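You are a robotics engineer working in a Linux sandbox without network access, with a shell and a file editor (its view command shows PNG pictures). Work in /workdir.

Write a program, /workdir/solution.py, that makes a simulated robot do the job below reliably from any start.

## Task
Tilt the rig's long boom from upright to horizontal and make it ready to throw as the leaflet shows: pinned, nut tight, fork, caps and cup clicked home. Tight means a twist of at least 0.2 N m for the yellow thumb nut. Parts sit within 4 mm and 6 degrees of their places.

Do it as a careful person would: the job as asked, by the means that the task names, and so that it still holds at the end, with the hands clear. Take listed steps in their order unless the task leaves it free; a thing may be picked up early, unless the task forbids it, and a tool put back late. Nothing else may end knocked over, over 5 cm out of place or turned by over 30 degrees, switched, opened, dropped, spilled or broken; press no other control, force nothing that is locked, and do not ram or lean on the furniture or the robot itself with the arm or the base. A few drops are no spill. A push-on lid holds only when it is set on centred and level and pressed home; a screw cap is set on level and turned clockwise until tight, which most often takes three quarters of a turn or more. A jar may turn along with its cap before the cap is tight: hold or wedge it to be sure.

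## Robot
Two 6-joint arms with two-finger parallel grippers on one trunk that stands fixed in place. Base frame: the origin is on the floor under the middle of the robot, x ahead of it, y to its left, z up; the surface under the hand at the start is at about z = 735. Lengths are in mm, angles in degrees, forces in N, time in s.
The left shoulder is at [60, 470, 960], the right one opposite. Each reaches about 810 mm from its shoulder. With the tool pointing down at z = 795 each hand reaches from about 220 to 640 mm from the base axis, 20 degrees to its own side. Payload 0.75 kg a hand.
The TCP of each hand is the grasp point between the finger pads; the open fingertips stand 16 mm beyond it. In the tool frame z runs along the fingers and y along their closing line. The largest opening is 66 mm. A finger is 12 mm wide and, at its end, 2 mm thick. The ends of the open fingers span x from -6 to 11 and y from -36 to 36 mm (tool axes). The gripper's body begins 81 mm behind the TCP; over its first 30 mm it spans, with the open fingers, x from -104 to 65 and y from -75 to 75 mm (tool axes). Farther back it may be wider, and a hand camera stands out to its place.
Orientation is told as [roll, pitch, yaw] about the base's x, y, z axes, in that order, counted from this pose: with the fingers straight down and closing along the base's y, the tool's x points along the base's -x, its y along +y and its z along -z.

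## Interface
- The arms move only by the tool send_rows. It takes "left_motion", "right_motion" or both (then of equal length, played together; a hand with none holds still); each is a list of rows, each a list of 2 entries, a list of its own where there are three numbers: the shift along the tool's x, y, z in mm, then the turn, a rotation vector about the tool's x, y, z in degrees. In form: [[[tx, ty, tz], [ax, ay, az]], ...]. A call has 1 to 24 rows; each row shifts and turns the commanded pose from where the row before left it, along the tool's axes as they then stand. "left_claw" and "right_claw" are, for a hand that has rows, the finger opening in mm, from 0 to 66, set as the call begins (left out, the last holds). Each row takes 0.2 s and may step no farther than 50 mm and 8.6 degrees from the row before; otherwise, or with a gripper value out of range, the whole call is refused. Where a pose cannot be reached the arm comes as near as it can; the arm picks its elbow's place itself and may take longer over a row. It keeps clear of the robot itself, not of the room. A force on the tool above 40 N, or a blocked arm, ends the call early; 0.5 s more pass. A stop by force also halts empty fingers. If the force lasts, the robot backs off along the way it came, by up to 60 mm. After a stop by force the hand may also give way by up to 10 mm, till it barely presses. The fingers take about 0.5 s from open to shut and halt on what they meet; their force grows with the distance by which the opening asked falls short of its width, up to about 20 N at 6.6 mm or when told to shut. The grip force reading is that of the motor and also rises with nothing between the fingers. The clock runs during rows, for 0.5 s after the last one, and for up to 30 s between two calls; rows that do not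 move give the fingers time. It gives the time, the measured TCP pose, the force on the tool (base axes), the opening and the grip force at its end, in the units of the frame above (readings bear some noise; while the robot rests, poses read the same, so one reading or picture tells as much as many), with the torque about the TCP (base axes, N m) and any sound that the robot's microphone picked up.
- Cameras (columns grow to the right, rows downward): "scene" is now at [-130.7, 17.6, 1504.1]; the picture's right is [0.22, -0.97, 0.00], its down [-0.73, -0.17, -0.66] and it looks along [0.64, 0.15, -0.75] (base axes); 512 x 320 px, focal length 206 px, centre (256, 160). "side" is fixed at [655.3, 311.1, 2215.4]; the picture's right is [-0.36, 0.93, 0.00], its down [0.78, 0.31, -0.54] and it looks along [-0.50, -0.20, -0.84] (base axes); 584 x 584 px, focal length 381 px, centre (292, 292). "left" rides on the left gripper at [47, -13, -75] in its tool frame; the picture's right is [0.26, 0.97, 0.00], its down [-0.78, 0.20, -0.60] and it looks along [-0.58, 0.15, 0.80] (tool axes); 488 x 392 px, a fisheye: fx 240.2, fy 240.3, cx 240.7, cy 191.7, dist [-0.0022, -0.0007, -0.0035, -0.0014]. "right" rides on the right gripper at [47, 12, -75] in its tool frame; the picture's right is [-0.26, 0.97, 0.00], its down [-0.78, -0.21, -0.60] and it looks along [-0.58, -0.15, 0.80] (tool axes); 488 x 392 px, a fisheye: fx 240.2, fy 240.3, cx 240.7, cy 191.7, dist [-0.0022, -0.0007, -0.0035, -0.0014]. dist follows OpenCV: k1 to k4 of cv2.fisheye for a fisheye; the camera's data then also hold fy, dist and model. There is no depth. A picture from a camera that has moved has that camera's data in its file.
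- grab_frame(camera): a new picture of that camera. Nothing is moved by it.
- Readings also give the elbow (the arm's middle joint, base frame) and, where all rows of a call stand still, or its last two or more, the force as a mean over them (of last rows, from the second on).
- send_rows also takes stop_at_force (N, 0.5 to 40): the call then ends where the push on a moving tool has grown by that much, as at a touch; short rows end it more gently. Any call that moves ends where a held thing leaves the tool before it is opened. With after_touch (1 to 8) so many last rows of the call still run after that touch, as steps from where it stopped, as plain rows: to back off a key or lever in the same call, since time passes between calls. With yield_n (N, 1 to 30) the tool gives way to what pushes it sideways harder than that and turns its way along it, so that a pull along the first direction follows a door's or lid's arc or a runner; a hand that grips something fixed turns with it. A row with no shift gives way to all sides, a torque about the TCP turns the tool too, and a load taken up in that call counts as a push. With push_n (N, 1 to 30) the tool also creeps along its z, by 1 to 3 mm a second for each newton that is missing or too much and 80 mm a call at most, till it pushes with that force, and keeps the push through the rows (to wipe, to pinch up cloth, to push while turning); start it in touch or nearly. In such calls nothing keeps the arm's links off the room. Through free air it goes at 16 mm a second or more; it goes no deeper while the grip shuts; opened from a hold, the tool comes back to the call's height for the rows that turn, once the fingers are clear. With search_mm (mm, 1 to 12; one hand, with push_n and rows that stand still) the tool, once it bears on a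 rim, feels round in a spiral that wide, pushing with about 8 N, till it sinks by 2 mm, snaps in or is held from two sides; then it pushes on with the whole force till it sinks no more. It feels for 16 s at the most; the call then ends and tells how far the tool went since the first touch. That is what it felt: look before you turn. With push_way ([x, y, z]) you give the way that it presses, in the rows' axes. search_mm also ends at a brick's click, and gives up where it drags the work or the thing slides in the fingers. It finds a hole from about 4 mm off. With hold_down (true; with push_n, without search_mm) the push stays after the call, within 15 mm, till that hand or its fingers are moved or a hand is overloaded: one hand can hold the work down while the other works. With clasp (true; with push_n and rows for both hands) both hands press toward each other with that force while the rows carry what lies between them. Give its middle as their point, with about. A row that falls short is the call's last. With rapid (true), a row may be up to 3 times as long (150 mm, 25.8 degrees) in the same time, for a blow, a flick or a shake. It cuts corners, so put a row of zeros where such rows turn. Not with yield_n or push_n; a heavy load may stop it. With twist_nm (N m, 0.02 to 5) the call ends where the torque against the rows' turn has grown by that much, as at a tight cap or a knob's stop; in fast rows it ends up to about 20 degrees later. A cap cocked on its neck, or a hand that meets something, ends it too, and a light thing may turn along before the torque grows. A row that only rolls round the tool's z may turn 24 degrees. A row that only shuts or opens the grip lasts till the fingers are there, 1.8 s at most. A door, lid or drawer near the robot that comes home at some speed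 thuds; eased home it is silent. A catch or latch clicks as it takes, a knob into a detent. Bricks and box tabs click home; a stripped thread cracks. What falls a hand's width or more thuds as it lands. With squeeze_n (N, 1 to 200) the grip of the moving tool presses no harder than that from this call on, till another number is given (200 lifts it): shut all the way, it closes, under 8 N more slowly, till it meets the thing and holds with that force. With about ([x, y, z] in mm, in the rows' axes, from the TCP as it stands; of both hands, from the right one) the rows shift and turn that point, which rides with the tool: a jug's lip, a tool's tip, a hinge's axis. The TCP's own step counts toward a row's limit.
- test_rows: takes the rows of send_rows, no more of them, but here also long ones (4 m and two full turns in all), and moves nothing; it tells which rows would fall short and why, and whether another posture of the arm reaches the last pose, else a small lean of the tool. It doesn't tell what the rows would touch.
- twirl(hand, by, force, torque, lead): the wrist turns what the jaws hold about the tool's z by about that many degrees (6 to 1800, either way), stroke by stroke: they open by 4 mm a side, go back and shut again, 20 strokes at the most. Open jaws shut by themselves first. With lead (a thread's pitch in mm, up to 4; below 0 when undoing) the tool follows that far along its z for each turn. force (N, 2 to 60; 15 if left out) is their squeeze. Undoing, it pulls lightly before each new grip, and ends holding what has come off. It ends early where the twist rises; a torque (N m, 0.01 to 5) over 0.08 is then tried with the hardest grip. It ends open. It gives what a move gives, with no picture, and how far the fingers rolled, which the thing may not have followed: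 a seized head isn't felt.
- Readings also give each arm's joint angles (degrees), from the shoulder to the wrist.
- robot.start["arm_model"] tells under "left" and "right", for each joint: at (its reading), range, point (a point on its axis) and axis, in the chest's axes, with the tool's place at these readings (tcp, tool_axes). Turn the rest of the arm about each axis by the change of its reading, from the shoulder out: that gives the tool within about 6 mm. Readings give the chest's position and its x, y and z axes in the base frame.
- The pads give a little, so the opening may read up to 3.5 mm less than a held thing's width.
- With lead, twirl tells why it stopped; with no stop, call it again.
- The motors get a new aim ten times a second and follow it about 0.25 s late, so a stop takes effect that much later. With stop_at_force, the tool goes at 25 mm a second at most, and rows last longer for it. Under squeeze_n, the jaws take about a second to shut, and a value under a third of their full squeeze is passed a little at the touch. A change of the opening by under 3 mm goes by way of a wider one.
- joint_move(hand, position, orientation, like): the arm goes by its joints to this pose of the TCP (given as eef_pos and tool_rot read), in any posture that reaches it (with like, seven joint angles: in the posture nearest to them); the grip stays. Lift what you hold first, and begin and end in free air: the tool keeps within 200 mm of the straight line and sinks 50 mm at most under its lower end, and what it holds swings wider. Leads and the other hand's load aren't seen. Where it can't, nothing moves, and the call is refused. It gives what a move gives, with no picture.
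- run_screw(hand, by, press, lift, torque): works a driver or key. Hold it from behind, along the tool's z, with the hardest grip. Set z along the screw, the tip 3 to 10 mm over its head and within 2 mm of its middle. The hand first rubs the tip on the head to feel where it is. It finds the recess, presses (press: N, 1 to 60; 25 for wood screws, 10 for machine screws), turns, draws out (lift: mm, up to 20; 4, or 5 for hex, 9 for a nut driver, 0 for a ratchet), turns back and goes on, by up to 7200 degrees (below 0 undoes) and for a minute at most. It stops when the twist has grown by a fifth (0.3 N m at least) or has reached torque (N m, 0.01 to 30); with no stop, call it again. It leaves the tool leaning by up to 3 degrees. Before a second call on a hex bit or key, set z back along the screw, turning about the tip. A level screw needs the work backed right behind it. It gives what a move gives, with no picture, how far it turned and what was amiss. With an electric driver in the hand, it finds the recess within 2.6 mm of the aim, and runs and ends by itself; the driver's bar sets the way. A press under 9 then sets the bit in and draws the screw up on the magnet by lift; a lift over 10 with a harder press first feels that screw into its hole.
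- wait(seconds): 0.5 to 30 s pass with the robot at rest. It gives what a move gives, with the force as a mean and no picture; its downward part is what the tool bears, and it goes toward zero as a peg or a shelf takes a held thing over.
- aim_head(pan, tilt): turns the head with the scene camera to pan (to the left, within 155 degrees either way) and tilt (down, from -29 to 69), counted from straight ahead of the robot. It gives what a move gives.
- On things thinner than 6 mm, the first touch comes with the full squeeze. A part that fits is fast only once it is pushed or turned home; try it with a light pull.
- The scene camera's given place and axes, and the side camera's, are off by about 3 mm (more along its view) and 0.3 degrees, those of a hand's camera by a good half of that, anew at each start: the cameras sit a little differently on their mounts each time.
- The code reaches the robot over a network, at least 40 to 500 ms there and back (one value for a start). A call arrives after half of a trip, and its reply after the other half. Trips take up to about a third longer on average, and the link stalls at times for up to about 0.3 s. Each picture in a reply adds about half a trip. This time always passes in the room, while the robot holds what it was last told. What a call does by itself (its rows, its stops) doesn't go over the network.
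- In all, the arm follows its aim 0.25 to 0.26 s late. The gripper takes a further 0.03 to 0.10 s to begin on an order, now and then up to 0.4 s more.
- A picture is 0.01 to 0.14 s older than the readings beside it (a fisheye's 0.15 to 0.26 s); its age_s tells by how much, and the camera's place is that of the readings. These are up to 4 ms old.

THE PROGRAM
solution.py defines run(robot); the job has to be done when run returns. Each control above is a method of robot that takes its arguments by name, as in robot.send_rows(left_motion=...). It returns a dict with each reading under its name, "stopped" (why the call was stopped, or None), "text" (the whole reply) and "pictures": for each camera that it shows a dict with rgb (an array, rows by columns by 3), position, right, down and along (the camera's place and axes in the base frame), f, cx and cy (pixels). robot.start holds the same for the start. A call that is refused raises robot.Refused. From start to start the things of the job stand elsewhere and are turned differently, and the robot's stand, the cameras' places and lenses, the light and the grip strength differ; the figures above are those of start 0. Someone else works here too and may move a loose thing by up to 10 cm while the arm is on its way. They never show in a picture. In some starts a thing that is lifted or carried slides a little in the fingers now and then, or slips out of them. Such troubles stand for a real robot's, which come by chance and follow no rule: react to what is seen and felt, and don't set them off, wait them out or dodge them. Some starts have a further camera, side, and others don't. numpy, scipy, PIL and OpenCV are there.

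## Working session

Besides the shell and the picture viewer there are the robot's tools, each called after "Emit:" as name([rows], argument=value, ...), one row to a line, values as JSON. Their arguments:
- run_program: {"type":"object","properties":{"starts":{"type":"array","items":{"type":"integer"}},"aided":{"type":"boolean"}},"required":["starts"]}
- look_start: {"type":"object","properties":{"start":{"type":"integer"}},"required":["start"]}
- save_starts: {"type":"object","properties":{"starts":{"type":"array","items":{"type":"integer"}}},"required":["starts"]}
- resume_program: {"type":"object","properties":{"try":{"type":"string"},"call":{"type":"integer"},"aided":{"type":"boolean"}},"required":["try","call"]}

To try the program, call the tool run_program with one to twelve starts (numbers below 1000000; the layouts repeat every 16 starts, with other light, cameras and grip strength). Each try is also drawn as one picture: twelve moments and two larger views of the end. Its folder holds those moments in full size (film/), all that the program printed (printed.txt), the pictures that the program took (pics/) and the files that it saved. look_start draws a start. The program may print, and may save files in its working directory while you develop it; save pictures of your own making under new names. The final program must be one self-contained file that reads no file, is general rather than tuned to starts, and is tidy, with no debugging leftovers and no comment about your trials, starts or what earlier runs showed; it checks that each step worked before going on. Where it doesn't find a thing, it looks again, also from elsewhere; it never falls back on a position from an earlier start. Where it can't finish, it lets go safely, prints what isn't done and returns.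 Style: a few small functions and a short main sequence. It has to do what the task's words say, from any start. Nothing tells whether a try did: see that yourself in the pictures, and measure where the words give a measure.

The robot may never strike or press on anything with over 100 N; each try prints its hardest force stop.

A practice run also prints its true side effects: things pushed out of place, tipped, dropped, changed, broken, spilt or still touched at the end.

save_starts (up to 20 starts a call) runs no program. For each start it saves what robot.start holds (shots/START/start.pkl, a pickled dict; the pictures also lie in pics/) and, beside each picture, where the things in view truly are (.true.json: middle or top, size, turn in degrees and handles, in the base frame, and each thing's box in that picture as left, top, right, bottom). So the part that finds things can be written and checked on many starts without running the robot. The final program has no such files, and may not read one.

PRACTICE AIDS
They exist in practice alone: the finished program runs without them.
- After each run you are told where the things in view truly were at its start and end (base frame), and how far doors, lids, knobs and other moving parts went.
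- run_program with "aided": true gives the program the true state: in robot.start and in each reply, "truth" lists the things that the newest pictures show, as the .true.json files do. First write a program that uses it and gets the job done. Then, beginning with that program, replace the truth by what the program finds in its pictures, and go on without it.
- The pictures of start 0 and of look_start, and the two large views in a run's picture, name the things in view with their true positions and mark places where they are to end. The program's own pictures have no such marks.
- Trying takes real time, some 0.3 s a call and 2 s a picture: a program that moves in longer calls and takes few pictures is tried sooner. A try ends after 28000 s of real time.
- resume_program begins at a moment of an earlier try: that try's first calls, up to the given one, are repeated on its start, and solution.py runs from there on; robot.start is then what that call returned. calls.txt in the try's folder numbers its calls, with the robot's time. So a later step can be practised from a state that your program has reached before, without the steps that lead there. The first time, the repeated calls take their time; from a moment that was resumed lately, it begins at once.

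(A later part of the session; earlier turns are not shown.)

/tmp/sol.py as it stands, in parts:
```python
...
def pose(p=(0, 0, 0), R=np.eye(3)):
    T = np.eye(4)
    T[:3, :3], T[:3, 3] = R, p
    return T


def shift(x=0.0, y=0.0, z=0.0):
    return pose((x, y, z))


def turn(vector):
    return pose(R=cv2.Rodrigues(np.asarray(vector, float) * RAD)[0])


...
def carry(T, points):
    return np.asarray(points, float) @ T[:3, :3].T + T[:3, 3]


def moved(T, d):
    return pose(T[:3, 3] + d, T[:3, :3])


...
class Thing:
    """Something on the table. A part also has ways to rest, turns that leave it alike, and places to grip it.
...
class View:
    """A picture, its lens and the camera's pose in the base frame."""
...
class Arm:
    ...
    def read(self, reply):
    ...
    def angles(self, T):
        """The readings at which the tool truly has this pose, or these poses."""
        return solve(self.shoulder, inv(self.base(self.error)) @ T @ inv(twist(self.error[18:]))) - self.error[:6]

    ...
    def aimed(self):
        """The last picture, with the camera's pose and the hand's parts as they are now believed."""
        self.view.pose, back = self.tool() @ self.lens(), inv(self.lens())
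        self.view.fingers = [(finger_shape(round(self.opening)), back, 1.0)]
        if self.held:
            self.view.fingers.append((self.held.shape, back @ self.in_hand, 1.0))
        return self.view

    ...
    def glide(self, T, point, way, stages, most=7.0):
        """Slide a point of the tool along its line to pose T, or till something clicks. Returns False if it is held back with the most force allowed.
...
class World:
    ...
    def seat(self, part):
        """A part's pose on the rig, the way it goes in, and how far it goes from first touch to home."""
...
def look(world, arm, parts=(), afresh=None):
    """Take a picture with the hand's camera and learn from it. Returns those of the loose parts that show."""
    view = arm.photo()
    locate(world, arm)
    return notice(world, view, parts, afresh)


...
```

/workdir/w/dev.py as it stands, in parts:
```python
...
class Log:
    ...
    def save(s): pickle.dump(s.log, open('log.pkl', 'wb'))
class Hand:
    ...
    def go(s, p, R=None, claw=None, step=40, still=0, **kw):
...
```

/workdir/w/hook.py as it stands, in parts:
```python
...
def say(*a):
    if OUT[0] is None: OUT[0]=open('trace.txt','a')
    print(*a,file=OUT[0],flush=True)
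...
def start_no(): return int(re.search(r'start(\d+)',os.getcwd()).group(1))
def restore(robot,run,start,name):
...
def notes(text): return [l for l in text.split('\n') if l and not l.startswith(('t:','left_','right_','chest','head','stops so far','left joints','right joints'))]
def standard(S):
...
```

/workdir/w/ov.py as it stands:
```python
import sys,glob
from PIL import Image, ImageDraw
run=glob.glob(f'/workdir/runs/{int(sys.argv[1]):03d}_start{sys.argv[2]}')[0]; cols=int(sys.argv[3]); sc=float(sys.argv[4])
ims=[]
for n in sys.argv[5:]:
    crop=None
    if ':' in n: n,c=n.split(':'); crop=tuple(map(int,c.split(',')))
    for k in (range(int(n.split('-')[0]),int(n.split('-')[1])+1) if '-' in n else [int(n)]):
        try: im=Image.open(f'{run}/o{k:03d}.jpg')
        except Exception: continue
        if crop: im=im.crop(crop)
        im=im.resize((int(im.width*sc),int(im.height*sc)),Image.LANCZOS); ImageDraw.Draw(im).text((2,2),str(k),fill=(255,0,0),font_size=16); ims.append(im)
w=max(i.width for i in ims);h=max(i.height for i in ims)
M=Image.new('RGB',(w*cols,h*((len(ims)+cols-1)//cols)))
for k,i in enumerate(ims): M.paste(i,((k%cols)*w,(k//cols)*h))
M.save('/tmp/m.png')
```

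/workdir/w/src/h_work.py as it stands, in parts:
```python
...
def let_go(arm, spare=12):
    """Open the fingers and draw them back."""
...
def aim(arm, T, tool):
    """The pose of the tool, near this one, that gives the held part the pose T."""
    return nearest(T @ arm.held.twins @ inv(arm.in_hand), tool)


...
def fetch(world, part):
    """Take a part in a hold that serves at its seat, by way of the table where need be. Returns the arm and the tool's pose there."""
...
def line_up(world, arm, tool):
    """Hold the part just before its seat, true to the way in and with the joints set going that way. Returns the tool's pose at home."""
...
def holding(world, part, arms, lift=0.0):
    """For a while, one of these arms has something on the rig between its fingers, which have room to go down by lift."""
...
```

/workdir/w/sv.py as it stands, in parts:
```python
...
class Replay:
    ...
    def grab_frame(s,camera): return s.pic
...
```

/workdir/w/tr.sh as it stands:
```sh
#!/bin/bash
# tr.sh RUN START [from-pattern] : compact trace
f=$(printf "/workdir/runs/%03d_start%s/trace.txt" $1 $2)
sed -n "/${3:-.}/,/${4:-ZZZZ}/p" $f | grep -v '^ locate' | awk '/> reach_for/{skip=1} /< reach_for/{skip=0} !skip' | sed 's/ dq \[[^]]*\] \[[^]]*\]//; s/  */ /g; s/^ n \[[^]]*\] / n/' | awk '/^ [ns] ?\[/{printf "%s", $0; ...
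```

```bash
cd /workdir/w; for s in 26 16; do echo "=== $s"; W=420 ./tr.sh 25 $s '##### mount cup' | sed '/== end/q' | grep -v '^look\|^ feel\|^< reach\|^#' | awk '!/^ mv/ || /heard/'; done
```

```text
=== 26
pick cup right [ 6. 0. 16. -0. -150. -0.] [ 60. 58. 60. -31. 63. -77.]
 relax [-0.1 0. -0. ] [-1.4, 0.4, 0.2] o 35.9
 refit extension [ 0.4 -0.2 -0.2 -1.7 0.3 -0.7] 1.13 0.54 54
 refit extension [ 0.4 0. -0.1 -1.5 0.3 -0.7] 1.17 0.52 55
 glide 9.4 [ 1.5 0.5 -11.4] rot [ 0.4 0.2 -0.3]
 n[ 1.6 0.5 -9.1] 2 n[ 0.3 -0.1 -8.7] 0 n[ 0. -0.2 -8.3] 2 n[-0.6 -0.2 -7.8] 2 n[-0.6 -0.4 -6.2] 3 n[-0.3 -0.4 -4.8] 5
 glide -> True
 glide 2 [-0. 0. -4.8] rot [ 0.3 0.1 -0.5]
 n[ 0.1 0. -4.6] 4 n[-0. 0. -4.6] 4 n[-0.6 -0. -4.3] 6 n[-0.8 0. -4.2] 6 n[-1. 0. -4.2] 6 n[-1.7 -0.1 -4. ] 8
 glide -> False
< lead_in False 50s
 mv [-0. -0.1 19.9] miss [-1.4 -0.6 -3.6] F [-3.2, -0.9, -4.5] o 43.7 heard: pop
 TROUBLE the cup does not go in
 relax [0.1 0.1 0.5] [-1.7, 1.6, -0.4] o 35.9
!!! Mishap: the cup does not go in.
== end False t 1068 call 509 tilt -0.1
=== 16
pick cup right [ 6. 0. 16. -0. -150. -0.] [49. 46. 87. 44. 45. 84.]
 relax [-0. 0.2 -0. ] [3.2, -7.1, -2.5] o 36.4
 refit extension [ 0.2 -0.2 0.5 -1.3 0.3 -0.4] 1.03 0.53 46
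 refit extension [ 0.3 -0.2 0.4 -1.6 0.3 -0.4] 1.15 0.54 54
 glide 9.4 [ 1.4 1.2 -16.4] rot [-0.1 0.6 0.2]
 n[ 1.2 0.3 -12. ] 3 n[ 1.1 -0.7 -9.5] 2 n[ 1.2 -0.8 -9.3] 4 n[ 1.3 -0.4 -9.1] 3 n[ 1.2 -0.2 -8.9] 3 n[ 1.2 -0.3 -8.7] 2 n[ 1. -0.2 -7.8] 4 n[-0.2 -0.2 -6.9] 5 n[-0.6 -0. -6.5] 5 n[-0.7 -0. -5.4] 6 n[-1.5 0.1 -5.1] 7 n[-2. 0.1 -4.7] 8
 glide -> True
 glide 2 [ 0. 0. -4.7] rot [ 0.2 -0. 0.3]
 n[-0.7 -0.3 -4.4] 9
 glide -> False
< lead_in False 34s
 refit extension [ 0.1 -0.3 0.7 -1.1 -1. 0.4] 1.14 0.52 50
 refit extension [ 0.1 -0.3 0.7 -1.8 0.2 0.4] 1.10 0.54 51
 refit extension [ 0.1 -0. 0.8 -1.8 -0.6 0.4] 1.17 0.54 56
 glide 9.4 [ -1. 2.3 -13.6] rot [-0.2 0.1 0.1]
 n[ 1.1 0.9 -12. ] 3 n[ 1.1 -0.4 -12. ] 2 n[ 0.8 -0.1 -10.6] 3 n[ 0.8 -0.4 -10.1] 4 n[ 0.8 -0.4 -9.7] 4 n[ 0.9 -0.4 -9.1] 3 n[ 0.7 -0.1 -8. ] 5 n[ 0.7 -0. -7.8] 5 n[ 1.3 0. -6.6] 6 n[ 1.4 0. -6.3] 5 n[ 1.4 -0.1 -5.9] 6 n[ 0.9 -0. -4.7] 8
 glide -> True
 glide 2 [ 0. 0. -4.7] rot [ 0.2 -0.6 0.3]
 n[-0.9 -0.1 -4.1] 9 n[-1.4 0. -3.9] 9
 glide -> False
< lead_in False 40s
 refit extension [ 0.1 -0.5 0.9 -1.3 0.2 0.1] 1.08 0.53 50
 refit extension [ 0.1 -0.4 0.8 -2. 0.1 0.2] 1.05 0.54 49
 refit extension [ 0.2 -0.2 1.5 -1.5 -0.8 0.2] 1.17 0.53 54
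 glide 9.4 [ 0.3 1.7 -17.2] rot [-0.1 -0.1 -0.7]
 n[ 0.8 0.1 -13.3] 2 n[ 0.4 -0.1 -11.1] 4 n[-0.1 -0.2 -9.7] 4 n[ 0.1 -0.2 -9.1] 4 n[-0.5 -0.2 -8.3] 4 n[-0.7 -0.2 -7.8] 4 n[-0.9 -0.3 -7.3] 6 n[-0.9 -0.2 -6.4] 5 n[-1.4 -0.2 -5. ] 6 n[-1.9 -0.1 -4.3] 7
 glide -> True
 glide 2 [ 0. 0. -4.3] rot [-0.3 0. -0.6]
 n[-0.6 -0.1 -3.3] 8 n[-0.9 -0.2 -2.4] 10
 glide -> True
< lead_in True 41s
 glide 0 [ 0. 0. -8.] rot [0. 0. 0.]
 n[-1. -0.9 -7. ] 11 n[-1.2 -1.5 -6.5] 13 n[-1.8 -2.5 -6. ] 14
 glide -> False
 pressed [ 1.7 2.4 -2.1] [-10.4, -7.7, 14.0] o 45.1
 relax [0. 0.3 0.1] [-4.4, -1.2, 1.5] o 44.9
 relax [0. 0.4 1.1] [1.1, -1.9, -1.6] o 36.4
 refit cup [ 2.4 0.5 2. -3.7 2.1 -0.1] 1.15 1.00 80
== end True t 849 call 469 tilt -0.1
```

```bash
cd /workdir/runs; for s in 18 21 26 27 30 16; do echo "=== $s"; W=600 ../w/tr.sh 25 $s '##### mount cap' '##### mount cup' | sed '/mount cup/q' | awk '/glide 2 /{p=1} /pressed|== end|lead_in False/{if(p)print; p=0} p' | grep -v 'glide\|lead_in True' | sed 's/n\[[ ]*[-0-9.]*[ ]*[-0-9.]*[ ]*/[/g'; done; grep -h 'heard' 025*/trace.txt | grep -o 'heard.*' | sort | uniq -c
```

```text
=== 18
 [-2.3] 3
 [-7.2] 5 [-7.1] 7 [-5.7] 10 heard: snap
 pressed [ 0.6 0.3 -2.4] [5.2, -1.0, 10.0] o 13.7
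 [-3.3] 1 [-2.9] 1 [-3. ] 3 [-1.6] 2
 [-7.8] 1 [-7.7] 1 [-5.7] 7 [-4.3] 10 heard: snap
 pressed [ 0.1 0.2 -3.7] [8.5, 2.8, 10.3] o 13.7
=== 21
 [-3.8] 0 [-3.4] -0 [-3.1] 1 [-0.7] 2
 [-7.9] 4 [-7.8] 5 [-7.7] 5 [-7.4] 7 [-7.4] 7 [-7.4] 9 [-6.6] 6 heard: snap
 pressed [ 0.2 -0.1 -1.7] [6.7, -6.1, 6.1] o 13.7
 [-5.7] 1 [-4.6] 1 [-2.5] 2 [0. ] 3
 [-7.9] 2 [-7.8] 3 [-7.7] 5 [-6.4] 10 heard: snap
 pressed [ 0.4 -0.4 -1.7] [0.6, -4.6, 9.9] o 14.3
=== 26
 [-4.7] 0 [-4.7] -0 [-4.8] 1 [-2.4] 1
 [-7.7] 2 [-7.8] 1 [-7.6] 3 [-7.3] 2 [-4.9] 7 heard: snap
 pressed [ 0.1 0.7 -3.3] [8.7, 5.7, 7.1] o 13.9
 [-3.8] 2 [-0.9] 3
 [-8. ] 3 [-7.8] 6 [-6.6] 9 heard: snap
 pressed [ 0.5 -0.3 -1.5] [4.3, -6.5, 8.4] o 14.0
=== 27
 [-2.8] 2 [-0.7] 2
 [-7.4] 6 [-7.3] 7 [-5.9] 14 heard: snap
 pressed [ 0.2 -0.3 -2.1] [3.0, 1.7, 13.5] o 13.7
 [-2.4] 3
 [-6.2] 3 [-5.8] 5 [-4.5] 9 heard: snap
 pressed [ 0.6 -0.6 -3.6] [7.7, -5.5, 8.8] o 13.6
=== 30
 [-3.8] 2 [-2.2] 2
 [-7.1] 2 [-6. ] 6 [-5.8] 7 [-5.7] 9 [-4.8] 9 heard: snap
 pressed [ 0.1 -0.5 -3.4] [5.8, -4.7, 9.1] o 13.8
 [-0.2] 1
 [-7.8] 5 [-7.3] 8 [-6.2] 12 heard: snap
 pressed [ 0.5 -0.6 -1.9] [0.2, 1.6, 12.0] o 13.8
=== 16
 [-4. ] 1 [-3. ] 1 [-0.7] 3
 [-8. ] 4 [-8.2] 1 [-8.1] 5 [-8. ] 5 [-6.6] 9 heard: snap
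 pressed [ 1. -0.8 -1.5] [5.4, -1.8, 9.3] o 13.9
 [-3.9] 1 [-2.4] 3
 [-5.9] 5 [-4.4] 10 heard: snap
 pressed [ 0.6 -0.4 -3.7] [6.4, 5.3, 9.7] o 13.9
      3 heard: pop
     21 heard: snap
      3 heard: snap stopped in row 2 (left hand): it sank and bears again, or is held from two sides; the commanded pose is now th
```

```bash
cd /workdir/runs; grep -n 'heard: pop\|#####' 025_start16/trace.txt | cut -c1-200| tail -12; grep -n 'heard: pop\|#####' 025_start18/trace.txt | cut -c1-200| tail -16; grep 'locate' 025_start16/trace.txt | sed -n '44,60p'; W=300 ../w/tr.sh 25 16 '##### click_home' | sed '/== end/q' | head -50
```

```text
288:##### mount extension
344:##### mount cap
408:##### mount cap
514:##### mount cup
678:##### click_home
807:   mv [-42.7  11.7   8.1] miss [ 2.2 -0.7 -3.4] dq [ 0.12  0.94 -0.95  0.29  0.29 -0.55] [-1 -1  1  1  1 -1] F [6.1, -10.8, -6.5] o 52.2 heard: pop
815:##### click_home
949:##### click_home
1081:##### click_home
1212:##### click_home
1349:##### click_home
1484:##### stand_back
502:##### mount cup
864:##### mount cup
1067:##### mount disc
1133:##### mount disc
1192:##### mount disc
1251:##### mount nut
1300:##### tighten
1343:##### mount nut
1402:##### tighten
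1449:##### click_home
1601:##### click_home
1628:##### click_home
1654:##### click_home
1681:##### click_home
1708:##### click_home
1734:##### stand_back
 locate 104 [ 0.1  0.2  0.   0.  -0.   0.1] tilt -0.07
 locate 225 [ 0.1  0.   0.1 -0.1 -0.   0. ] tilt -0.08
 locate 223 [ 0. -0. -0. -0.  0. -0.] tilt -0.15
 locate 253 [0.2 0.  0.1 0.  0.  0. ] tilt -0.12
 locate 51 [-0.1  0.4  0.1 -0.  -0.   0.1] tilt -0.12
 locate 0 [0. 0. 0. 0. 0. 0.] tilt -0.12
 locate 191 [-0.4  0.2  0.6 -0.  -0.1  0.2] tilt -0.15
 locate 172 [-0.5  0.5  0.2  0.   0.   0.1] tilt -0.15
 locate 113 [ 0.2 -0.   0.3  0.   0.   0. ] tilt -0.14
 locate 114 [ 0.1  0.1  0.2  0.  -0.  -0. ] tilt -0.14
 locate 127 [ 0.1  0.   0.1  0.1 -0.   0. ] tilt -0.13
 locate 111 [ 0.1  0.1  0.3 -0.  -0.  -0. ] tilt -0.13
 locate 114 [ 0.1  0.1  0.2  0.  -0.   0. ] tilt -0.13
 locate 114 [ 0.1  0.   0.2  0.  -0.   0. ] tilt -0.14
 locate 112 [ 0.   0.1  0.1  0.  -0.  -0. ] tilt -0.14
 locate 118 [ 0.   0.1  0.1  0.1 -0.  -0. ] tilt -0.14
 locate 135 [ 0.1  0.   0.2  0.  -0.   0. ] tilt -0.15
##### click_home
< reach_for None 21s
 glide 0 [ 0. 0. -8.] rot [0. 0. 0.]
 n[-0.1 0.1 -7.8] 7 n[-0.2 -0. -7.8] 7 n[-0.3 -0.1 -7.7] 10 n[-0.4 -0.2 -7.6] 12 n[-0.3 -1. -6.7] 14
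 glide -> False
 pressed [ 0.4 0.9 -1.3] [-18.0, -14.6, 14.1] o 17.3
 relax [-0.3 -0.1 0.3] [-7.3, -4.4, -0.6] o 17.2
 mv [ -0. -22.8 38.8] miss [-1.2 1.2 0.2] F [11.1, 6.6, -2.6] o 33.2
< reach_for None 17s
 glide 0 [ 0. 0. -8.] rot [0. 0. 0.]
 n[-0. 0.3 -7.7] 10 n[ 0.1 0.2 -7.6] 12 n[-0. 0.1 -7.4] 14
 glide -> False
 pressed [-0.1 -0.2 -0.7] [6.7, 2.5, 14.5] o 17.2
 relax [-0. 0.1 0.4] [-0.6, -0.3, 0.7] o 17.2
 mv [ -0.9 -12.8 43.2] miss [-1.6 0.8 -1.6] F [-0.9, 1.0, -4.2] o 33.2
< reach_for None 39s
 glide 0 [ 0. 0. -8.] rot [0. 0. 0.]
 n[-0. -0.1 -8. ] 9 n[-0.1 -0.1 -7.9] 13 n[-0.3 -0.2 -7.8] 13 n[-0.3 -0.1 -7.8] 14
 glide -> False
 pressed [ 0.3 0.2 -0.3] [-14.7, -15.6, 14.0] o 16.9
 relax [-0.3 -0.2 0.1] [-3.8, -3.8, 2.3] o 16.9
 mv [-39.1 0.5 22.2] miss [-1.1 0.9 -0.3] F [5.7, 8.6, -4.4] o 32.8
< reach_for None 30s
< reach_for None 48s
 relax [0. 0. 0.] [4.6, -9.5, -2.3] o 36.5
 glide 0 [ 0. 0. -8.] rot [0. 0. 0.]
 n[ 0.5 0.6 -7.6] 4 n[-0.7 0.5 -7.8] 6 n[-1.7 0.3 -7.4] 8 n[-1.5 0.5 -5.4] 9 n[-1.4 0.3 -3.4] 10 heard: snap
 glide -> True
 pressed [ 1.3 -0.4 -4.6] [5.9, 3.0, 9.6] o 44.4
 relax [-0.1 0.2 -0. ] [9.1, -12.1, -4.7] o 36.5
 mv [-42.7 11.7 8.1] miss [ 2.2 -0.7 -3.4] F [6.1, -10.8, -6.5] o 52.2 heard: pop
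 mv [-186.1 567.7 154.1] miss [ 2.7 -1.8 -0.5] F [6.3, 0.8, 2.0] o 52.2
 relax [-0.2 0.1 -1.4] [-6.7, -5.2, -3.4] o 43.9 heard: snap
 mv [-6.1 10.4 43.4] miss [-0.2 0.3 -0.8] F [-0.3, -1.4, -4.5] o 60.2
== end True t 1034 call 567 tilt -0.1
```

```bash
cd /workdir/runs; W=300 ../w/tr.sh 25 26 '##### click_home' | awk '/== end/{n++} n<3' | head -60; cat ../shots/0/*.true.json | head -c 700; ls ../shots/0 ../shots/0/*
```

```text
##### click_home
 mv [-169.3 177. -108.7] miss [-1.2 -0. 1.3] F [2.9, 2.9, 1.6] o 43.7
look right 4.4s [ 51. 56. 58. 30. 49. 118.] 
 feel 60 [ 0.2 -0. 0.3 -0.1 -0.1 -0.6] 51/1788 53/1790 
 mv [-1.4 0.3 -6.7] miss [-1. -1.2 -2. ] F [9.3, 11.0, -4.8] o 43.7
 mv [ -1. -1.2 -15.9] miss [1.2 0.2 2.4] F [0.0, 0.3, 1.5] o 43.7
 glide -2 [ 1.2 0.2 -5.6] rot [-0.3 0.1 -0.1]
 n[ 0.7 -0.5 -3.6] 3 n[ 0.9 0.1 -0.7] 2 n[ 0.2 -0.2 0.2] 6 n[ 0.1 -0.2 0.2] 7 n[-0.1 -0.6 0.3] 7
 glide -> False
 relax [ 0. -0. 0.1] [0.2, 0.2, -1.0] o 43.7
 mv [ 3.6 -22.4 38.9] miss [-0.2 -0.4 0.3] F [7.4, 9.8, -4.0] o 55.7
look right 61 3.9s [ 49. 51. 66. 34. 45. 113.] cup* 0.49:116
< set_down None 45s
< put_aside None 46s
< reach_for None 28s
 glide 0 [ 0. 0. -8.] rot [0. 0. 0.]
 n[-0.2 0.1 -8. ] 7 n[-0.3 0.1 -8. ] 7 n[-0.4 0.1 -7.8] 12 n[-0.4 0.1 -7.8] 11 n[-0.4 0.1 -7.8] 13
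 glide -> False
 pressed [ 0.4 -0. -0.4] [-7.3, 9.8, 13.2] o 17.5
 relax [ 0.6 -1. 1.8] [-6.6, 3.2, 2.1] o 13.6 heard: pop
 mv [-8.5 31. 31.5] miss [ 1.1 1.7 -3.1] F [10.5, -6.6, -2.3] o 29.9
< reach_for None 31s
 glide 0 [ 0. 0. -8.] rot [0. 0. 0.]
 n[-0. 0. -8.] 5 n[-0. 0. -8.] 7 n[-0.1 -0.2 -7.5] 7 n[-0. -0.4 -7.2] 10 n[ 0.1 -0.4 -7. ] 9 n[-0.3 -0.4 -6.6] 11 n[-0.2 -0.5 -6.4] 13
 glide -> False
 pressed [ 0.3 0.5 -1.9] [-19.8, -15.4, 13.3] o 17.1
 relax [-0.2 -0.1 0.5] [-2.7, -1.7, 1.8] o 17.1
 mv [ 0.1 -39.3 22. ] miss [-1.8 1.9 -0.9] F [12.8, 5.8, -4.0] o 33.0
< reach_for None 44s
 glide 0 [ 0. 0. -8.] rot [0. 0. 0.]
 n[-0. -0. -8.] 9 n[-0.2 -0.1 -7.9] 12 n[-0.2 -0.1 -7.8] 14
 glide -> False
 pressed [ 0.1 0.1 -0.3] [-16.5, 15.8, 14.0] o 16.8
 relax [-0.1 0. 0.1] [-9.5, 5.1, 2.4] o 16.8
 mv [-43.6 -0.6 11.1] miss [-2.8 -1. -3.4] F [6.1, -6.9, -6.3] o 32.8
== end True t 1228 call 586 tilt -0.1
##### click_home
< reach_for None 40s
 relax [0.1 0.1 1.1] [-1.2, 1.0, -0.5] o 18.2
 mv [-8.2 30.4 32.1] miss [-2.9 -0.9 -3.1] F [11.5, -6.8, -2.9] o 27.5
 TROUBLE the cap is not between the fingers
look left 70 2.7s [ -30. 43. 67. -46. 46. -108.] 
 refit cap [-0.1 -0.8 1. 1.3 0.1 0. ] 1.10 1.00 14
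!!! Mishap: the cap is not between the fingers.
== end False t 1268 call 603 tilt -0.1
##### click_home
< reach_for None 20s
 relax [0.1 0.2 2.4] [-5.0, 2.8, -0.6] o 18.2
 mv [-8.1 30.1 32.4] miss [ 1.1 1.1 -2. ] F [11.1, -6.8, -2.6] o 27.0
 TROUBLE the cap is not between the fingers
look left 73 5.4s [ -30. 42. 67. -46. 47. -108.] 
 refit cap [ 0. -0.8 0.8 1.3 0.1 0. ] 1.07 1.00 14
!!! Mishap: the cap is not between the fingers.
../shots/0/start.pkl

../shots/0:
pics
start.pkl

../shots/0/pics:
000_left.json
000_left.png
000_left.true.json
000_right.json
000_right.png
000_right.true.json
000_scene.json
000_scene.png
000_scene.true.json
000_side.json
000_side.png
000_side.true.jsoncat: '../shots/0/*.true.json': No such file or directory
```

```bash
cd /workdir/w; head -c 900 ../shots/0/pics/000_scene.true.json; echo; cat sv.py; grep -n '== end\|#####' ../runs/025_start21/trace.txt | sed -n '20,36p'; ls ../runs/025_start21/cp_m*
```

```text
{"time_s": 0.0, "things": [{"name": "trigger pin", "centre": [543.0, -321.0, 744.0], "size": [18.0, 60.0, 18.0], "yaw": -45.0, "tilt": 0, "foot_top_z": [735.0, 753.0], "box": [355, 169, 367, 180]}, {"name": "boom extension", "centre": [346.0, -175.0, 744.0], "size": [157.0, 18.0, 18.0], "yaw": 34.0, "tilt": 0, "foot_top_z": [735.0, 753.0], "box": [316, 189, 341, 223]}, {"name": "throwing ball", "centre": [413.0, -18.0, 761.0], "size": [52.0, 52.0, 52.0], "yaw": -84.0, "tilt": 0, "foot_top_z": [735.0, 787.0], "box": [286, 176, 298, 188]}, {"name": "counterweight disc", "centre": [484.0, -135.0, 741.0], "size": [50.0, 50.0, 12.0], "yaw": 76.0, "tilt": 0, "foot_top_z": [735.0, 747.0], "box": [313, 172, 324, 182]}, {"name": "counterweight disc", "centre": [477.0, 223.0, 741.0], "size": [50.0, 50.0, 12.0], "yaw": 48.0, "tilt": 0, "foot_top_z":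 [735.0, 747.0], "box": [237, 160, 248, 170]}, {"n
import sys; sys.path[:0]=['/workdir/w','/workdir/w/src']
from g_plan import *
from mod1 import tile, draw
import pickle,glob,time,json
np.set_printoptions(precision=1, suppress=True, linewidth=170)
def log(run,s): return pickle.load(open(f'/workdir/runs/{run:03d}_start{s}/log.pkl','rb'))
def scene(run,s): return View([r for n,k,r in log(run,s) if 'scene' in r.get('pictures',{})][-1]['pictures']['scene'])
PIV=[(509,75),(509,75),(559,125),(459,225),(459,125),(559,175),(509,75),(509,125),(459,125),(509,175),(559,175),(509,225),(509,75),(459,75),(509,175),(509,175)]
def truth(s):
    out={}
    for f in sorted(glob.glob(f'/workdir/shots/{s%16}/pics/*.true.json')):
        for t in json.load(open(f))['things']:
            if 'centre' in t: out[t['name'],tuple(t['centre'])]=t
    return list(out.values())
NAMES={'trigger pin':'pin','boom extension':'extension','throwing ball':'ball','counterweight disc':'disc','fork post':'fork','locking cap':'cap','ball cup':'cup','yellow thumb nut':'nut'}
def true_parts(s,W):
    "truth in the world's frame"
    F=W.rig.pose@shift(-PIV[s%16][0],-PIV[s%16][1],-TABLE)
    return [(NAMES[t['name']],carry(F,t['centre']),t['yaw']) for t in truth(s) if t['name'] in NAMES]
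import f_see as S
class Replay:
    "a robot that hands out the logged pictures"
    def __init__(s,L): s.start=L[0][2]; s.L=L
    def grab_frame(s,camera): return s.pic
def replay(run,st):
    "world with fixtures and the located hand views of a run"
    f=f'/tmp/rep{run}_{st}.pkl'; L=log(run,st); R=Replay(L); arms={x:Arm(R,x) for x in ('left','right')}; W=World(list(arms.values()))
    pics=[(c,p,r) for n,k,r in L if n=='grab_frame' for c,p in r['pictures'].items()]
    try: (W.rig.pose,W.leaflet.pose,W.holder.pose,W.zone),P=pickle.load(open(f,'rb')); W.set_boom(55)
    except Exception:
        find_fixtures(W,View(pics[0][1])); P=[]
        for a in arms.values(): a.learn_mount()
        for c,p,r in pics[1:]:
            if c=='scene': continue
            a=arms[c]; R.pic=r; a.opening=r['state'][c+'_opening']; a.photo(); locate(W,a); P.append((a.view.pose,inv(a.lens()),round(a.opening)))
        pickle.dump(((W.rig.pose,W.leaflet.pose,W.holder.pose,W.zone),P),open(f,'wb'))
    V=[]
    for (c,p,r),(T,B,o) in zip([x for x in pics[1:] if x[0]!='scene'],P):
        v=View(p); v.pose=T; v.fingers=[(finger_shape(o),B,1.0)]; V.append(v)
    return W,V
def place_truth(W,st):
    "set the parts at their true poses"
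    free=list(W.parts); F=untwist(W.rig.pose)[5]
    for n,c,yaw in true_parts(st,W):
        p=[q for q in free if q.name==n][0]; free.remove(p); rest=p.rests[0]; y=yaw+F
        if n=='fork': 
            y+=90
            if c[2]<760: rest=p.rests[1]
        if n=='extension': y+=90
        if n=='pin': y+=90
        p.pose=turn(Z*y)@rest; p.pose=moved(p.pose,np.r_[(c-p.middle())[:2],W.ground(c)]); p.merit=.5
def sim_world(s):
    "a world from the truth, for planning"
    R=Replay([(0,0,pickle.load(open(f'/workdir/shots/{s}/start.pkl','rb')))]); W=World([Arm(R,x) for x in ('left','right')])
    W.rig.pose=shift(*PIV[s],TABLE); W.set_boom(55); W.holder.pose=W.rig.pose@shift(-105,-378,0)
    LF={0:(657,68,-4),1:(660,-166,8),2:(725,134,-13),3:(586,190,4),4:(612,-74,13),5:(700,-20,14),6:(630,12,10),7:(689,-1,5),10:(695,140,-12),11:(610,187,-10)}
    x,y,a=LF.get(s,(PIV[s][0]+130,PIV[s][1]-60,0)); W.leaflet.pose=shift(x,y,TABLE)@turn(Z*a)
    W.zone=ConvexHull([(PIV[s][0]-265,PIV[s][1]+300),(900,PIV[s][1]+300),(900,-750),(PIV[s][0]-265,-750)]).equations
    place_truth(W,s)
    if s==10: p=W.parts[0]; c=p.middle(); p.pose=turn(Z*-97)@p.rests[1]; p.pose=moved(p.pose,np.r_[(c-p.middle())[:2],TABLE])
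    for a in W.arms: a.a=a.home
    return W
54:== end True t 109 call 34 tilt 55.0
55:##### mount fork
147:== end True t 261 call 102 tilt 55.0
148:##### lower_boom
184:== end True t 318 call 131 tilt -0.2
185:##### mount pin
255:== end True t 406 call 185 tilt 0.0
256:##### mount extension
316:== end True t 476 call 228 tilt -0.1
317:##### mount cap
392:== end True t 561 call 282 tilt -0.0
393:##### mount cap
456:== end True t 629 call 326 tilt -0.1
457:##### mount cup
577:== end True t 782 call 413 tilt -0.1
578:##### mount disc
640:== end True t 856 call 456 tilt 0.0
../runs/025_start21/cp_mount0.pkl
../runs/025_start21/cp_mount1.pkl
../runs/025_start21/cp_mount10.pkl
../runs/025_start21/cp_mount2.pkl
../runs/025_start21/cp_mount3.pkl
../runs/025_start21/cp_mount4.pkl
../runs/025_start21/cp_mount5.pkl
../runs/025_start21/cp_mount6.pkl
../runs/025_start21/cp_mount7.pkl
../runs/025_start21/cp_mount8.pkl
../runs/025_start21/cp_mount9.pkl
```

```bash
cd /workdir; cat > w/exp.py <<'E'
import sys; sys.path[:0]=['/workdir/w','/workdir/w/src']
from hook import *
import h_work as S
from h_work import *
standard(S)
def tr(robot,tag=''):
    r=robot.grab_frame(camera='scene'); out=[]
    for t in r.get('truth',[]):
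        if any(k in t['name'] for k in ('cup','ext','cap','rig boom')): out.append('%s %s %s'%(t['name'].split()[-1][:4],t.get('centre'),{k:v for k,v in t.items() if k not in('name','centre','size','box','foot_top_z','yaw')}))
    say('      TRUE',tag,*out)
def resumed(robot,run,name):
    W,_=restore(robot,run,start_no(),name); WORLD[0]=W
    for a in W.arms: a.snaps0=a.snaps; a.read(robot.start); a.snaps=a.snaps0; a.view=None
    for a in W.arms: a.view=View(robot.grab_frame(camera=a.side)['pictures'][a.side]); a.aimed()
    return W
E
cat > solution.py <<'E'
import sys; sys.path[:0]=['/workdir/w','/workdir/w/src']
from exp import *
def run(robot):
    robot=Log(robot)
    try:
        W=resumed(robot,25,'mount4'); tr(robot,'start'); part=W.parts[5]
        arm,tool=S.fetch(W,part); seat,way,length=W.seat(part)
        S.go(W,arm,arm.angles(moved(aim(arm,seat,tool),-way*(length+20))))
        tool=S.line_up(W,arm,tool); tr(robot,'lined')
        f=S.Arm.nudge
        def g(*a,**k):
            r=f(*a,**k); tr(robot); return r
        S.Arm.nudge=g
        nose=carry(arm.in_hand,part.nose)
        arm.glide(tool,nose,way,[(length+1.5,.45,3),(length-3.5,.6,1.5),(0,3,2)],5.5)
        S.Arm.nudge=f
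        arm.held,part.pose,part.fixed=None,W.seat(part)[0],True
        S.let_go(arm); tr(robot,'released')
        c=Thing('joint',SPECK,twins=[turn(Y*a) for a in (0,-10,10)],grips=[((0,0,0),g*Z,34,0) for g in (-1,1)])
        c.pose=W.parts[2].pose@shift(0,-135.5+21.5,17+2.5)
        with S.holding(W,c,W.arms) as h:
            say('pinched',h.side,h.opening,notes(h.reply['text'])); tr(robot,'pinched'); S.look(W,h)
        tr(robot,'end')
    finally: robot.save()
E
```

```text
(no output)
```

Emit:
resume_program(try="025_start21", call=326, aided=true)

```text
start 21: the program crashed; ended at 750 s after 83 calls; force stops 0; side effects: rig ball on the floor; picture: runs/026_start21/film.png
truly, at the start (base frame, mm): trigger pin middle [485.0, 131.0, 744.0], turned -164.0 degrees; boom extension middle [357.0, -134.0, 744.0], turned -85.0 degrees; throwing ball middle [514.0, -102.0, 761.0], turned -137.0 degrees; counterweight disc middle [435.0, 328.0, 741.0], turned 118.0 degrees; counterweight disc middle [379.0, 199.0, 741.0], turned 14.0 degrees; counterweight disc middle [449.0, 418.0, 741.0], turned 117.0 degrees; fork post middle [458.0, -173.0, 798.0], turned -172.0 degrees; locking cap middle [486.0, 190.0, 742.0], turned 31.0 degrees; locking cap middle [490.0, 27.0, 742.0], turned 24.0 degrees; ball cup middle [436.0, 17.0, 747.0], turned 102.0 degrees; yellow thumb nut middle [533.0, 272.0, 742.0], turned -40.0 degrees; rig boom middle [559.0, 149.0, 875.0], turned to 55.0 degrees (shut -8.0, open 58.0)
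truly, at the end (base frame, mm): trigger pin middle [550.0, 75.0, 845.0], turned -88.0 degrees; boom extension middle [604.0, 24.0, 752.0], turned -156.0 degrees; throwing ball middle [933.0, -261.0, 26.0], turned -83.0 degrees; counterweight disc middle [435.0, 328.0, 741.0], turned 118.0 degrees; counterweight disc middle [379.0, 199.0, 741.0], turned 14.0 degrees; counterweight disc middle [449.0, 418.0, 741.0], turned 117.0 degrees; fork post middle [559.0, 75.0, 801.0], turned 90.0 degrees; locking cap middle [559.0, -9.0, 858.0], turned -2.0 degrees; locking cap middle [559.0, 27.0, 858.0], turned 2.0 degrees; ball cup middle [487.0, -98.0, 747.0], turned -172.0 degrees; yellow thumb nut middle [533.0, 272.0, 742.0], turned -40.0 degrees; rig boom middle [559.0, 127.0, 837.0], turned to -0.1 degrees (shut -8.0, open 58.0); boom leaflet middle [791.0, 1.0, 868.0], turned -76.0 degrees; headlamp middle [432.0, 679.0, 750.0], turned -80.0 degrees; drive motor middle [501.0, 611.0, 752.0], turned -84.0 degrees; red plug middle [505.0, -428.0, 742.0], turned -90.0 degrees
truly, parts that move: rig boom turns from -8 (shut) to 58 (open) degrees: 55 at the start, -0.2 to 55 on the way, -0.1 at the end
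Traceback (most recent call last):
  File "solution.py", line 21, in run
    with S.holding(W,c,W.arms) as h:
         ~~~~~~~~~^^^^^^^^^^^^
  File "/workdir/w/src/h_work.py", line 264, in holding
    grip_on_rig(world, site.arm, part, part.holds[1][hold])
    ~~~~~~~~~~~^^^^^^^^^^^^^^^^^^^^^^^^^^^^^^^^^^^^^^^^^^^^
  File "/workdir/w/src/h_work.py", line 249, in grip_on_rig
    grip(arm, part, width)
    ~~~~^^^^^^^^^^^^^^^^^^
  File "/workdir/w/hook.py", line 12, in g
    r=f(*a,**k)
  File "/workdir/w/src/h_work.py", line 43, in grip
    raise Trouble(f"the {part.name} is not between the fingers")
d_arm.Trouble: the joint is not between the fingers
```

```bash
cd /workdir/runs; W=330 ../w/tr.sh 25 18 '##### mount nut' | sed '/click_home/q' | awk '!/^ mv/ || /heard/' | grep -v '^< reach\|^ feel'
```

```text
##### mount nut
pick nut left [ 7. 0. 19. -0. -165. -0.] [-47. 49. 75. -9. 68. -37.]
look left 2.7s [ -25. 39. 58. -10. 74. -124.] 
look left 2.4s [ -25. 38. 63. -11. 69. -122.] 
 glide 7.5 [ 1.1 -0.4 -14.8] rot [0.1 0.4 0. ]
 n[ 0.5 -0.3 -11.3] 5 n[ 0.3 -0.1 -9.4] 3 n[ 0.4 -0.2 -7.3] 3 n[ 0.5 -0.6 -5.4] 3 n[-0.1 -0.2 -3.4] 2 n[ 0.1 -0.2 -1. ] 3
 glide -> True
 glide 0.8 [ 0. -0. -1.] rot [0.1 0.6 0.2]
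 glide -> True
< lead_in True 9s
 relax [-0.3 0.1 -0.7] [4.6, -1.1, 0.6] o 24.5
look left 103 3.3s [ -24. 34. 63. -11. 72. -122.] 
 refit nut [ 0. -0.1 -1. 0. 0.1 0. ] 1.00 1.00 22
== end True t 1431 call 944 tilt 0.9
##### tighten
look left 104 2.4s [ -30. 51. 33. 2. 96. -150.] 
 glide 0 [ 0.5 -0.3 -9.2] rot [ 0. 0.1 -0.1]
 n[ 0. 0.1 -8. ] 1 n[ 0.1 -0.1 -4.4] 1 n[ 0. 0.1 -3.2] 2 n[-0.1 -0.1 1. ] 0
 glide -> True
 wring 0.05 lag 0.3 j6 -144 o 24.6 [14.3, -8.8, 0.7]
 relax [ 1. -1. -1.9] [11.7, -5.8, 2.6] o 24.6
look left 105 2.8s [ -30. 55. 28. 2. 98. -150.] 
 glide 0 [ 1.5 -2.2 -3.7] rot [0.1 0.4 0. ]
 n[-0.9 -1. -4. ] -3 n[-0.7 -0.7 -2.1] 3 n[ 0.1 0.5 -1.7] 3 n[-0.4 0.9 1.8] -3
 glide -> True
 relax [-0.1 0.2 -0.2] [17.1, -8.8, 4.8] o 7.1
 TROUBLE the nut is not between the fingers
look left 106 2.7s [ -30. 56. 20. 2. 104. -150.] 
 refit nut [ 0.6 -0.8 -0.8 1.5 0.3 0. ] 0.00 0.85 -0
 TROUBLE the nut is not on the rig
!!! Mishap: the nut is not on the rig.
== end False t 1501 call 980 tilt 0.9
##### mount nut
look left 107 2.8s [ -54. 36. 75. 31. 57. -110.] bal 0.82:1
look left 108 2.6s [-50. 31. 90. 43. 51. -78.] nut* 0.53:260 bal 0.82:1
pick nut left [ 7. 0. 19. -0. -165. -0.] [-17. 47. 79. -2. 69. -12.]
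look left 3.7s [ -25. 39. 58. -10. 74. -124.] 
look left 2.5s [ -25. 39. 60. -11. 71. -123.] 
 glide 7.5 [ -0.4 -0.8 -16.7] rot [-0.6 0.5 -0.4]
 n[ -0.1 -0.5 -13.5] -1 n[ -0.2 -0.2 -10.8] -1 n[ -0.9 0.2 -10.1] 1 n[ 1.1 -0.7 -6.4] 1 n[ 0.6 -0.2 -5.3] 2 n[ 0. 0.1 -4.8] 3 n[-0.7 0.1 -5. ] 3 n[ 0.1 -0.1 -2.3] 3
 glide -> True
 glide 0.8 [ 0. -0. -2.3] rot [-0.5 0.8 -0. ]
 n[ 0.2 -0.3 0. ] 3
 glide -> True
< lead_in True 14s
 relax [-0. 0.1 -0.2] [-2.0, 1.3, -2.7] o 24.2
look left 113 2.3s [ -24. 36. 59. -11. 75. -123.] 
 refit nut [-0.3 -0. -0.7 -0.1 -0.1 0. ] 0.90 1.00 18
== end True t 1566 call 1021 tilt 0.9
##### tighten
look left 114 2.2s [ -30. 51. 32. 2. 96. -150.] 
 glide 0 [ 1.2 -0.4 -11.5] rot [ 0.2 0.2 -0.2]
 n[ -1.1 0.6 -11.7] 0 n[-0.9 0.7 -8.9] 2 n[ 0.1 -0.1 -5.8] 1 n[-0.1 -0.1 -2.6] 1 n[-0.3 -0.1 -2.8] -0 n[-0.3 -0.1 -3. ] -2 n[-0.9 0.4 -3.3] 1 n[ 0.1 -0.2 2.5] 1
 glide -> True
 wring 0.05 lag 0.1 j6 -144 o 24.7 [7.5, -3.5, -0.1]
 relax [ 0.3 -0.1 0. ] [-0.1, -0.1, -1.0] o 24.7
look left 115 3.0s [ -30. 56. 29. 2. 97. -150.] 
 glide 0 [ 0.6 2. -8.2] rot [-0.3 -0.5 0.1]
 n[ 0.1 0.9 -5.4] 1 n[-0.2 -0.1 -3.2] -0 n[-0.4 -0. -3.5] 0 n[-0.4 -0.3 0.1] 0
 glide -> True
 relax [ 0.1 0.1 -0.1] [12.1, -7.4, 4.5] o 7.2
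 TROUBLE the nut is not between the fingers
look left 116 2.5s [ -30. 51. 31. 2. 97. -150.] 
 refit nut [ 0.7 -0.4 -0.8 0.7 0.3 0. ] 0.00 0.92 -0
 TROUBLE the nut is not on the rig
!!! Mishap: the nut is not on the rig.
== end False t 1640 call 1062 tilt 0.9
##### click_home
```

```bash
cd /workdir/runs; sed -n '1300,1345p;1402,1460p' 025_start18/trace.txt | grep -v '^ locate\|^>\|^<\|  n ' | cut -c1-330; cd ../w; python ov.py 25 18 2 0.7 103-106
```

```text
##### tighten
   mv [  5.3 -17.1 -15.9] miss [ 0.3 -0.5 -3.1] dq [-0.07  0.79 -0.92  0.1   0.5   0.18] [-1  1 -1  1  1 -1] F [-16.2, 8.2, -2.5] o 41.5
look left 104 2.4s [ -30.   51.   33.    2.   96. -150.] 
   mv [  0.4  -0.5 -16.2] miss [0.7 0.1 6. ] dq [ 0.03 -0.33 -0.52  0.04  0.41  0.19] [-1  1  1  1 -1  1] F [4.0, -2.1, 3.7] o 41.5
   mv [ 0.7 -0.1 -6. ] miss [ 0.5 -0.1 -2.2] dq [ 0.01  0.08  0.28  0.02 -0.43 -0.08] [-1 -1  1  1 -1  1] F [17.3, -9.0, 1.7] o 41.5
  glide 0 [ 0.5 -0.3 -9.2] rot [ 0.   0.1 -0.1]
  glide -> True
  wring 0.05 lag 0.3 j6 -144 o 24.6 [14.3, -8.8, 0.7]
   mv [0.  0.1 0.2] miss [-1.   1.1 -7.5] dq [ 0.04  0.94 -0.38  0.04  0.47  0.43] [-1 -1  1  1 -1  1] F [7.6, -3.8, 0.4] o 24.6 push [ 0. -0. -2.]
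   relax [ 1.  -1.  -1.9] [11.7, -5.8, 2.6] o 24.6
   mv [-1.1  1.4 45. ] miss [-0.6  2.2  1.7] dq [ 0.05 -0.33  0.3   0.32  0.23  0.1 ] [ 0  1 -1  0  1  0] F [-14.6, 8.7, -4.3] o 40.8
   mv [ -0.8   3.1 -16.4] miss [-2.5 -0.2 10.3] dq [-0.14 -2.95  3.71  0.01 -1.91  0.01] [ 1  1  1  1 -1 -1] F [-6.7, 3.6, -1.4] o 41.8
look left 105 2.8s [ -30.   55.   28.    2.   98. -150.] 
   mv [-2.3 -0.3  2.5] miss [-0.3 -2.  -2.1] dq [-0.05  0.22 -0.   -0.38 -0.24 -0.05] [-1 -1  1  1 -1  1] F [17.5, -10.1, 1.9] o 41.8
   mv [ -0.3  -2.1 -14.2] miss [ 1.5 -2.   3.3] dq [-0.06  0.35 -1.29 -0.14  0.54 -0.02] [-1  1  1 -1 -1 -1] F [3.8, -2.5, 3.1] o 41.8
  glide 0 [ 1.5 -2.2 -3.7] rot [0.1 0.4 0. ]
  glide -> True
   relax [-0.1  0.2 -0.2] [17.1, -8.8, 4.8] o 7.1
   mv [ 0.7  0.3 45. ] miss [ 0.5  0.  -1.5] dq [ 0.01  0.8  -1.28  0.04  0.64  0.01] [ 0  1 -1  0  1 -1] F [-10.8, 7.0, -2.4] o 37.1
  TROUBLE the nut is not between the fingers
look left 106 2.7s [ -30.   56.   20.    2.  104. -150.] 
 refit nut [ 0.6 -0.8 -0.8  1.5  0.3  0. ] 0.00 0.85 -0
  TROUBLE the nut is not on the rig
!!! Mishap: the nut is not on the rig.
== end False t 1501 call 980 tilt 0.9
##### mount nut
   mv [-103.2 -115.4  -59.7] miss [-2.8  0.5 -3.7] dq [-0.17  0.1   0.44 -0.1  -0.03  0.12] [-1 -1  1  1 -1  1] F [7.4, -10.0, -2.0] o 66.1
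##### tighten
   mv [  2.1 -16.8 -17.8] miss [-1.1 -0.7 -4.3] dq [-0.    0.66 -0.45 -0.29  0.43 -0.01] [-1  1 -1  1  1 -1] F [-15.4, 9.2, -3.3] o 41.8
look left 114 2.2s [ -30.   51.   32.    2.   96. -150.] 
   mv [ -1.1  -0.9 -17.4] miss [ 2.8 -1.   8.9] dq [-0.    0.08 -1.86  0.14  0.93  0.1 ] [-1  1  1 -1 -1 -1] F [6.5, -4.1, 2.3] o 41.8
   mv [ 2.7 -1.1 -3.2] miss [ 1.2 -0.3 -4.5] dq [-0.01  0.09  0.69  0.13 -1.02 -0.19] [-1 -1  1  1 -1  1] F [1.4, -1.9, -3.9] o 41.8
  glide 0 [  1.2  -0.4 -11.5] rot [ 0.2  0.2 -0.2]
  glide -> True
  wring 0.05 lag 0.1 j6 -144 o 24.7 [7.5, -3.5, -0.1]
   mv [-0.1  0.1  0.1] miss [ -1.6   2.9 -10. ] dq [ 0.1   0.4   1.12  0.22 -0.52 -0.23] [-1 -1  1  1 -1  1] F [0.3, -0.2, -0.8] o 24.7 push [ 0. -0. -2.]
   relax [ 0.3 -0.1  0. ] [-0.1, -0.1, -1.0] o 24.7
   mv [-1.   1.6 45. ] miss [-1.   0.   2.1] dq [-0.07 -0.21  0.    0.06  0.26 -0.26] [ 0  1 -1  0  1 -1] F [-1.7, 1.3, -1.0] o 40.7
   mv [ -1.6   1.2 -20.4] miss [-4.6  1.1 14.9] dq [-0.09 -3.21  3.32 -0.11 -0.85 -0.23] [-1  1  1  1 -1 -1] F [10.9, -5.5, 2.2] o 41.6
look left 115 3.0s [ -30.   56.   29.    2.   97. -150.] 
   mv [-3.5  0.3  9.2] miss [-2.   1.7 -2. ] dq [ 0.05 -0.47  1.27 -0.01 -0.34  0.  ] [-1 -1  1 -1 -1 -1] F [15.5, -7.7, 1.5] o 41.6
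   mv [ -1.9   1.4 -14. ] miss [ 0.6  2.1 -1.2] dq [ 0.23  0.7  -1.11 -0.05  1.01  0.32] [-1 -1  1 -1 -1 -1] F [15.8, -8.9, 1.0] o 41.6
  glide 0 [ 0.6  2.  -8.2] rot [-0.3 -0.5  0.1]
  glide -> True
   relax [ 0.1  0.1 -0.1] [12.1, -7.4, 4.5] o 7.2
   mv [-0.5  1.  45. ] miss [-0.5  1.1 -0.2] dq [ 0.05 -0.19  0.4   0.08 -0.04 -0.13] [ 0  1 -1  0  1  0] F [0.6, -0.4, 1.1] o 37.3
  TROUBLE the nut is not between the fingers
look left 116 2.5s [ -30.   51.   31.    2.   97. -150.] 
 refit nut [ 0.7 -0.4 -0.8  0.7  0.3  0. ] 0.00 0.92 -0
  TROUBLE the nut is not on the rig
!!! Mishap: the nut is not on the rig.
== end False t 1640 call 1062 tilt 0.9
##### click_home
   mv [ -10.7 -171.2  -45.6] miss [1.3 1.2 0.6] dq [ 0.14 -0.12  0.19 -0.14 -0.22 -0.03] [-1  1  1 -1 -1  1] F [2.7, -1.9, 3.0] o 31.2
look left 117 4.1s [ -36.   47.   59.  -39.   45. -114.] 
   mv [  7.2 -18.7 -17.5] miss [-0.5  0.6 -1.8] dq [-0.01 -0.06  0.41 -0.05 -0.23 -0.41] [-1  1 -1  1  1 -1] F [-12.3, 9.0, 0.9] o 31.2
look left 118 5.0s [ -37.   53.   51.  -38.   45. -116.] 
   mv [  1.9  -8.7 -11.5] miss [ 0.1 -1.   0.8] dq [-0.13 -0.11  0.15  0.05 -0.42 -0.4 ] [-1  1 -1  1  1 -1] F [-12.7, 9.4, 1.9] o 31.2
  glide 0 [ 1.6 -6.5 -4.8] rot [ 0.3  0.2 -0.3]
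```

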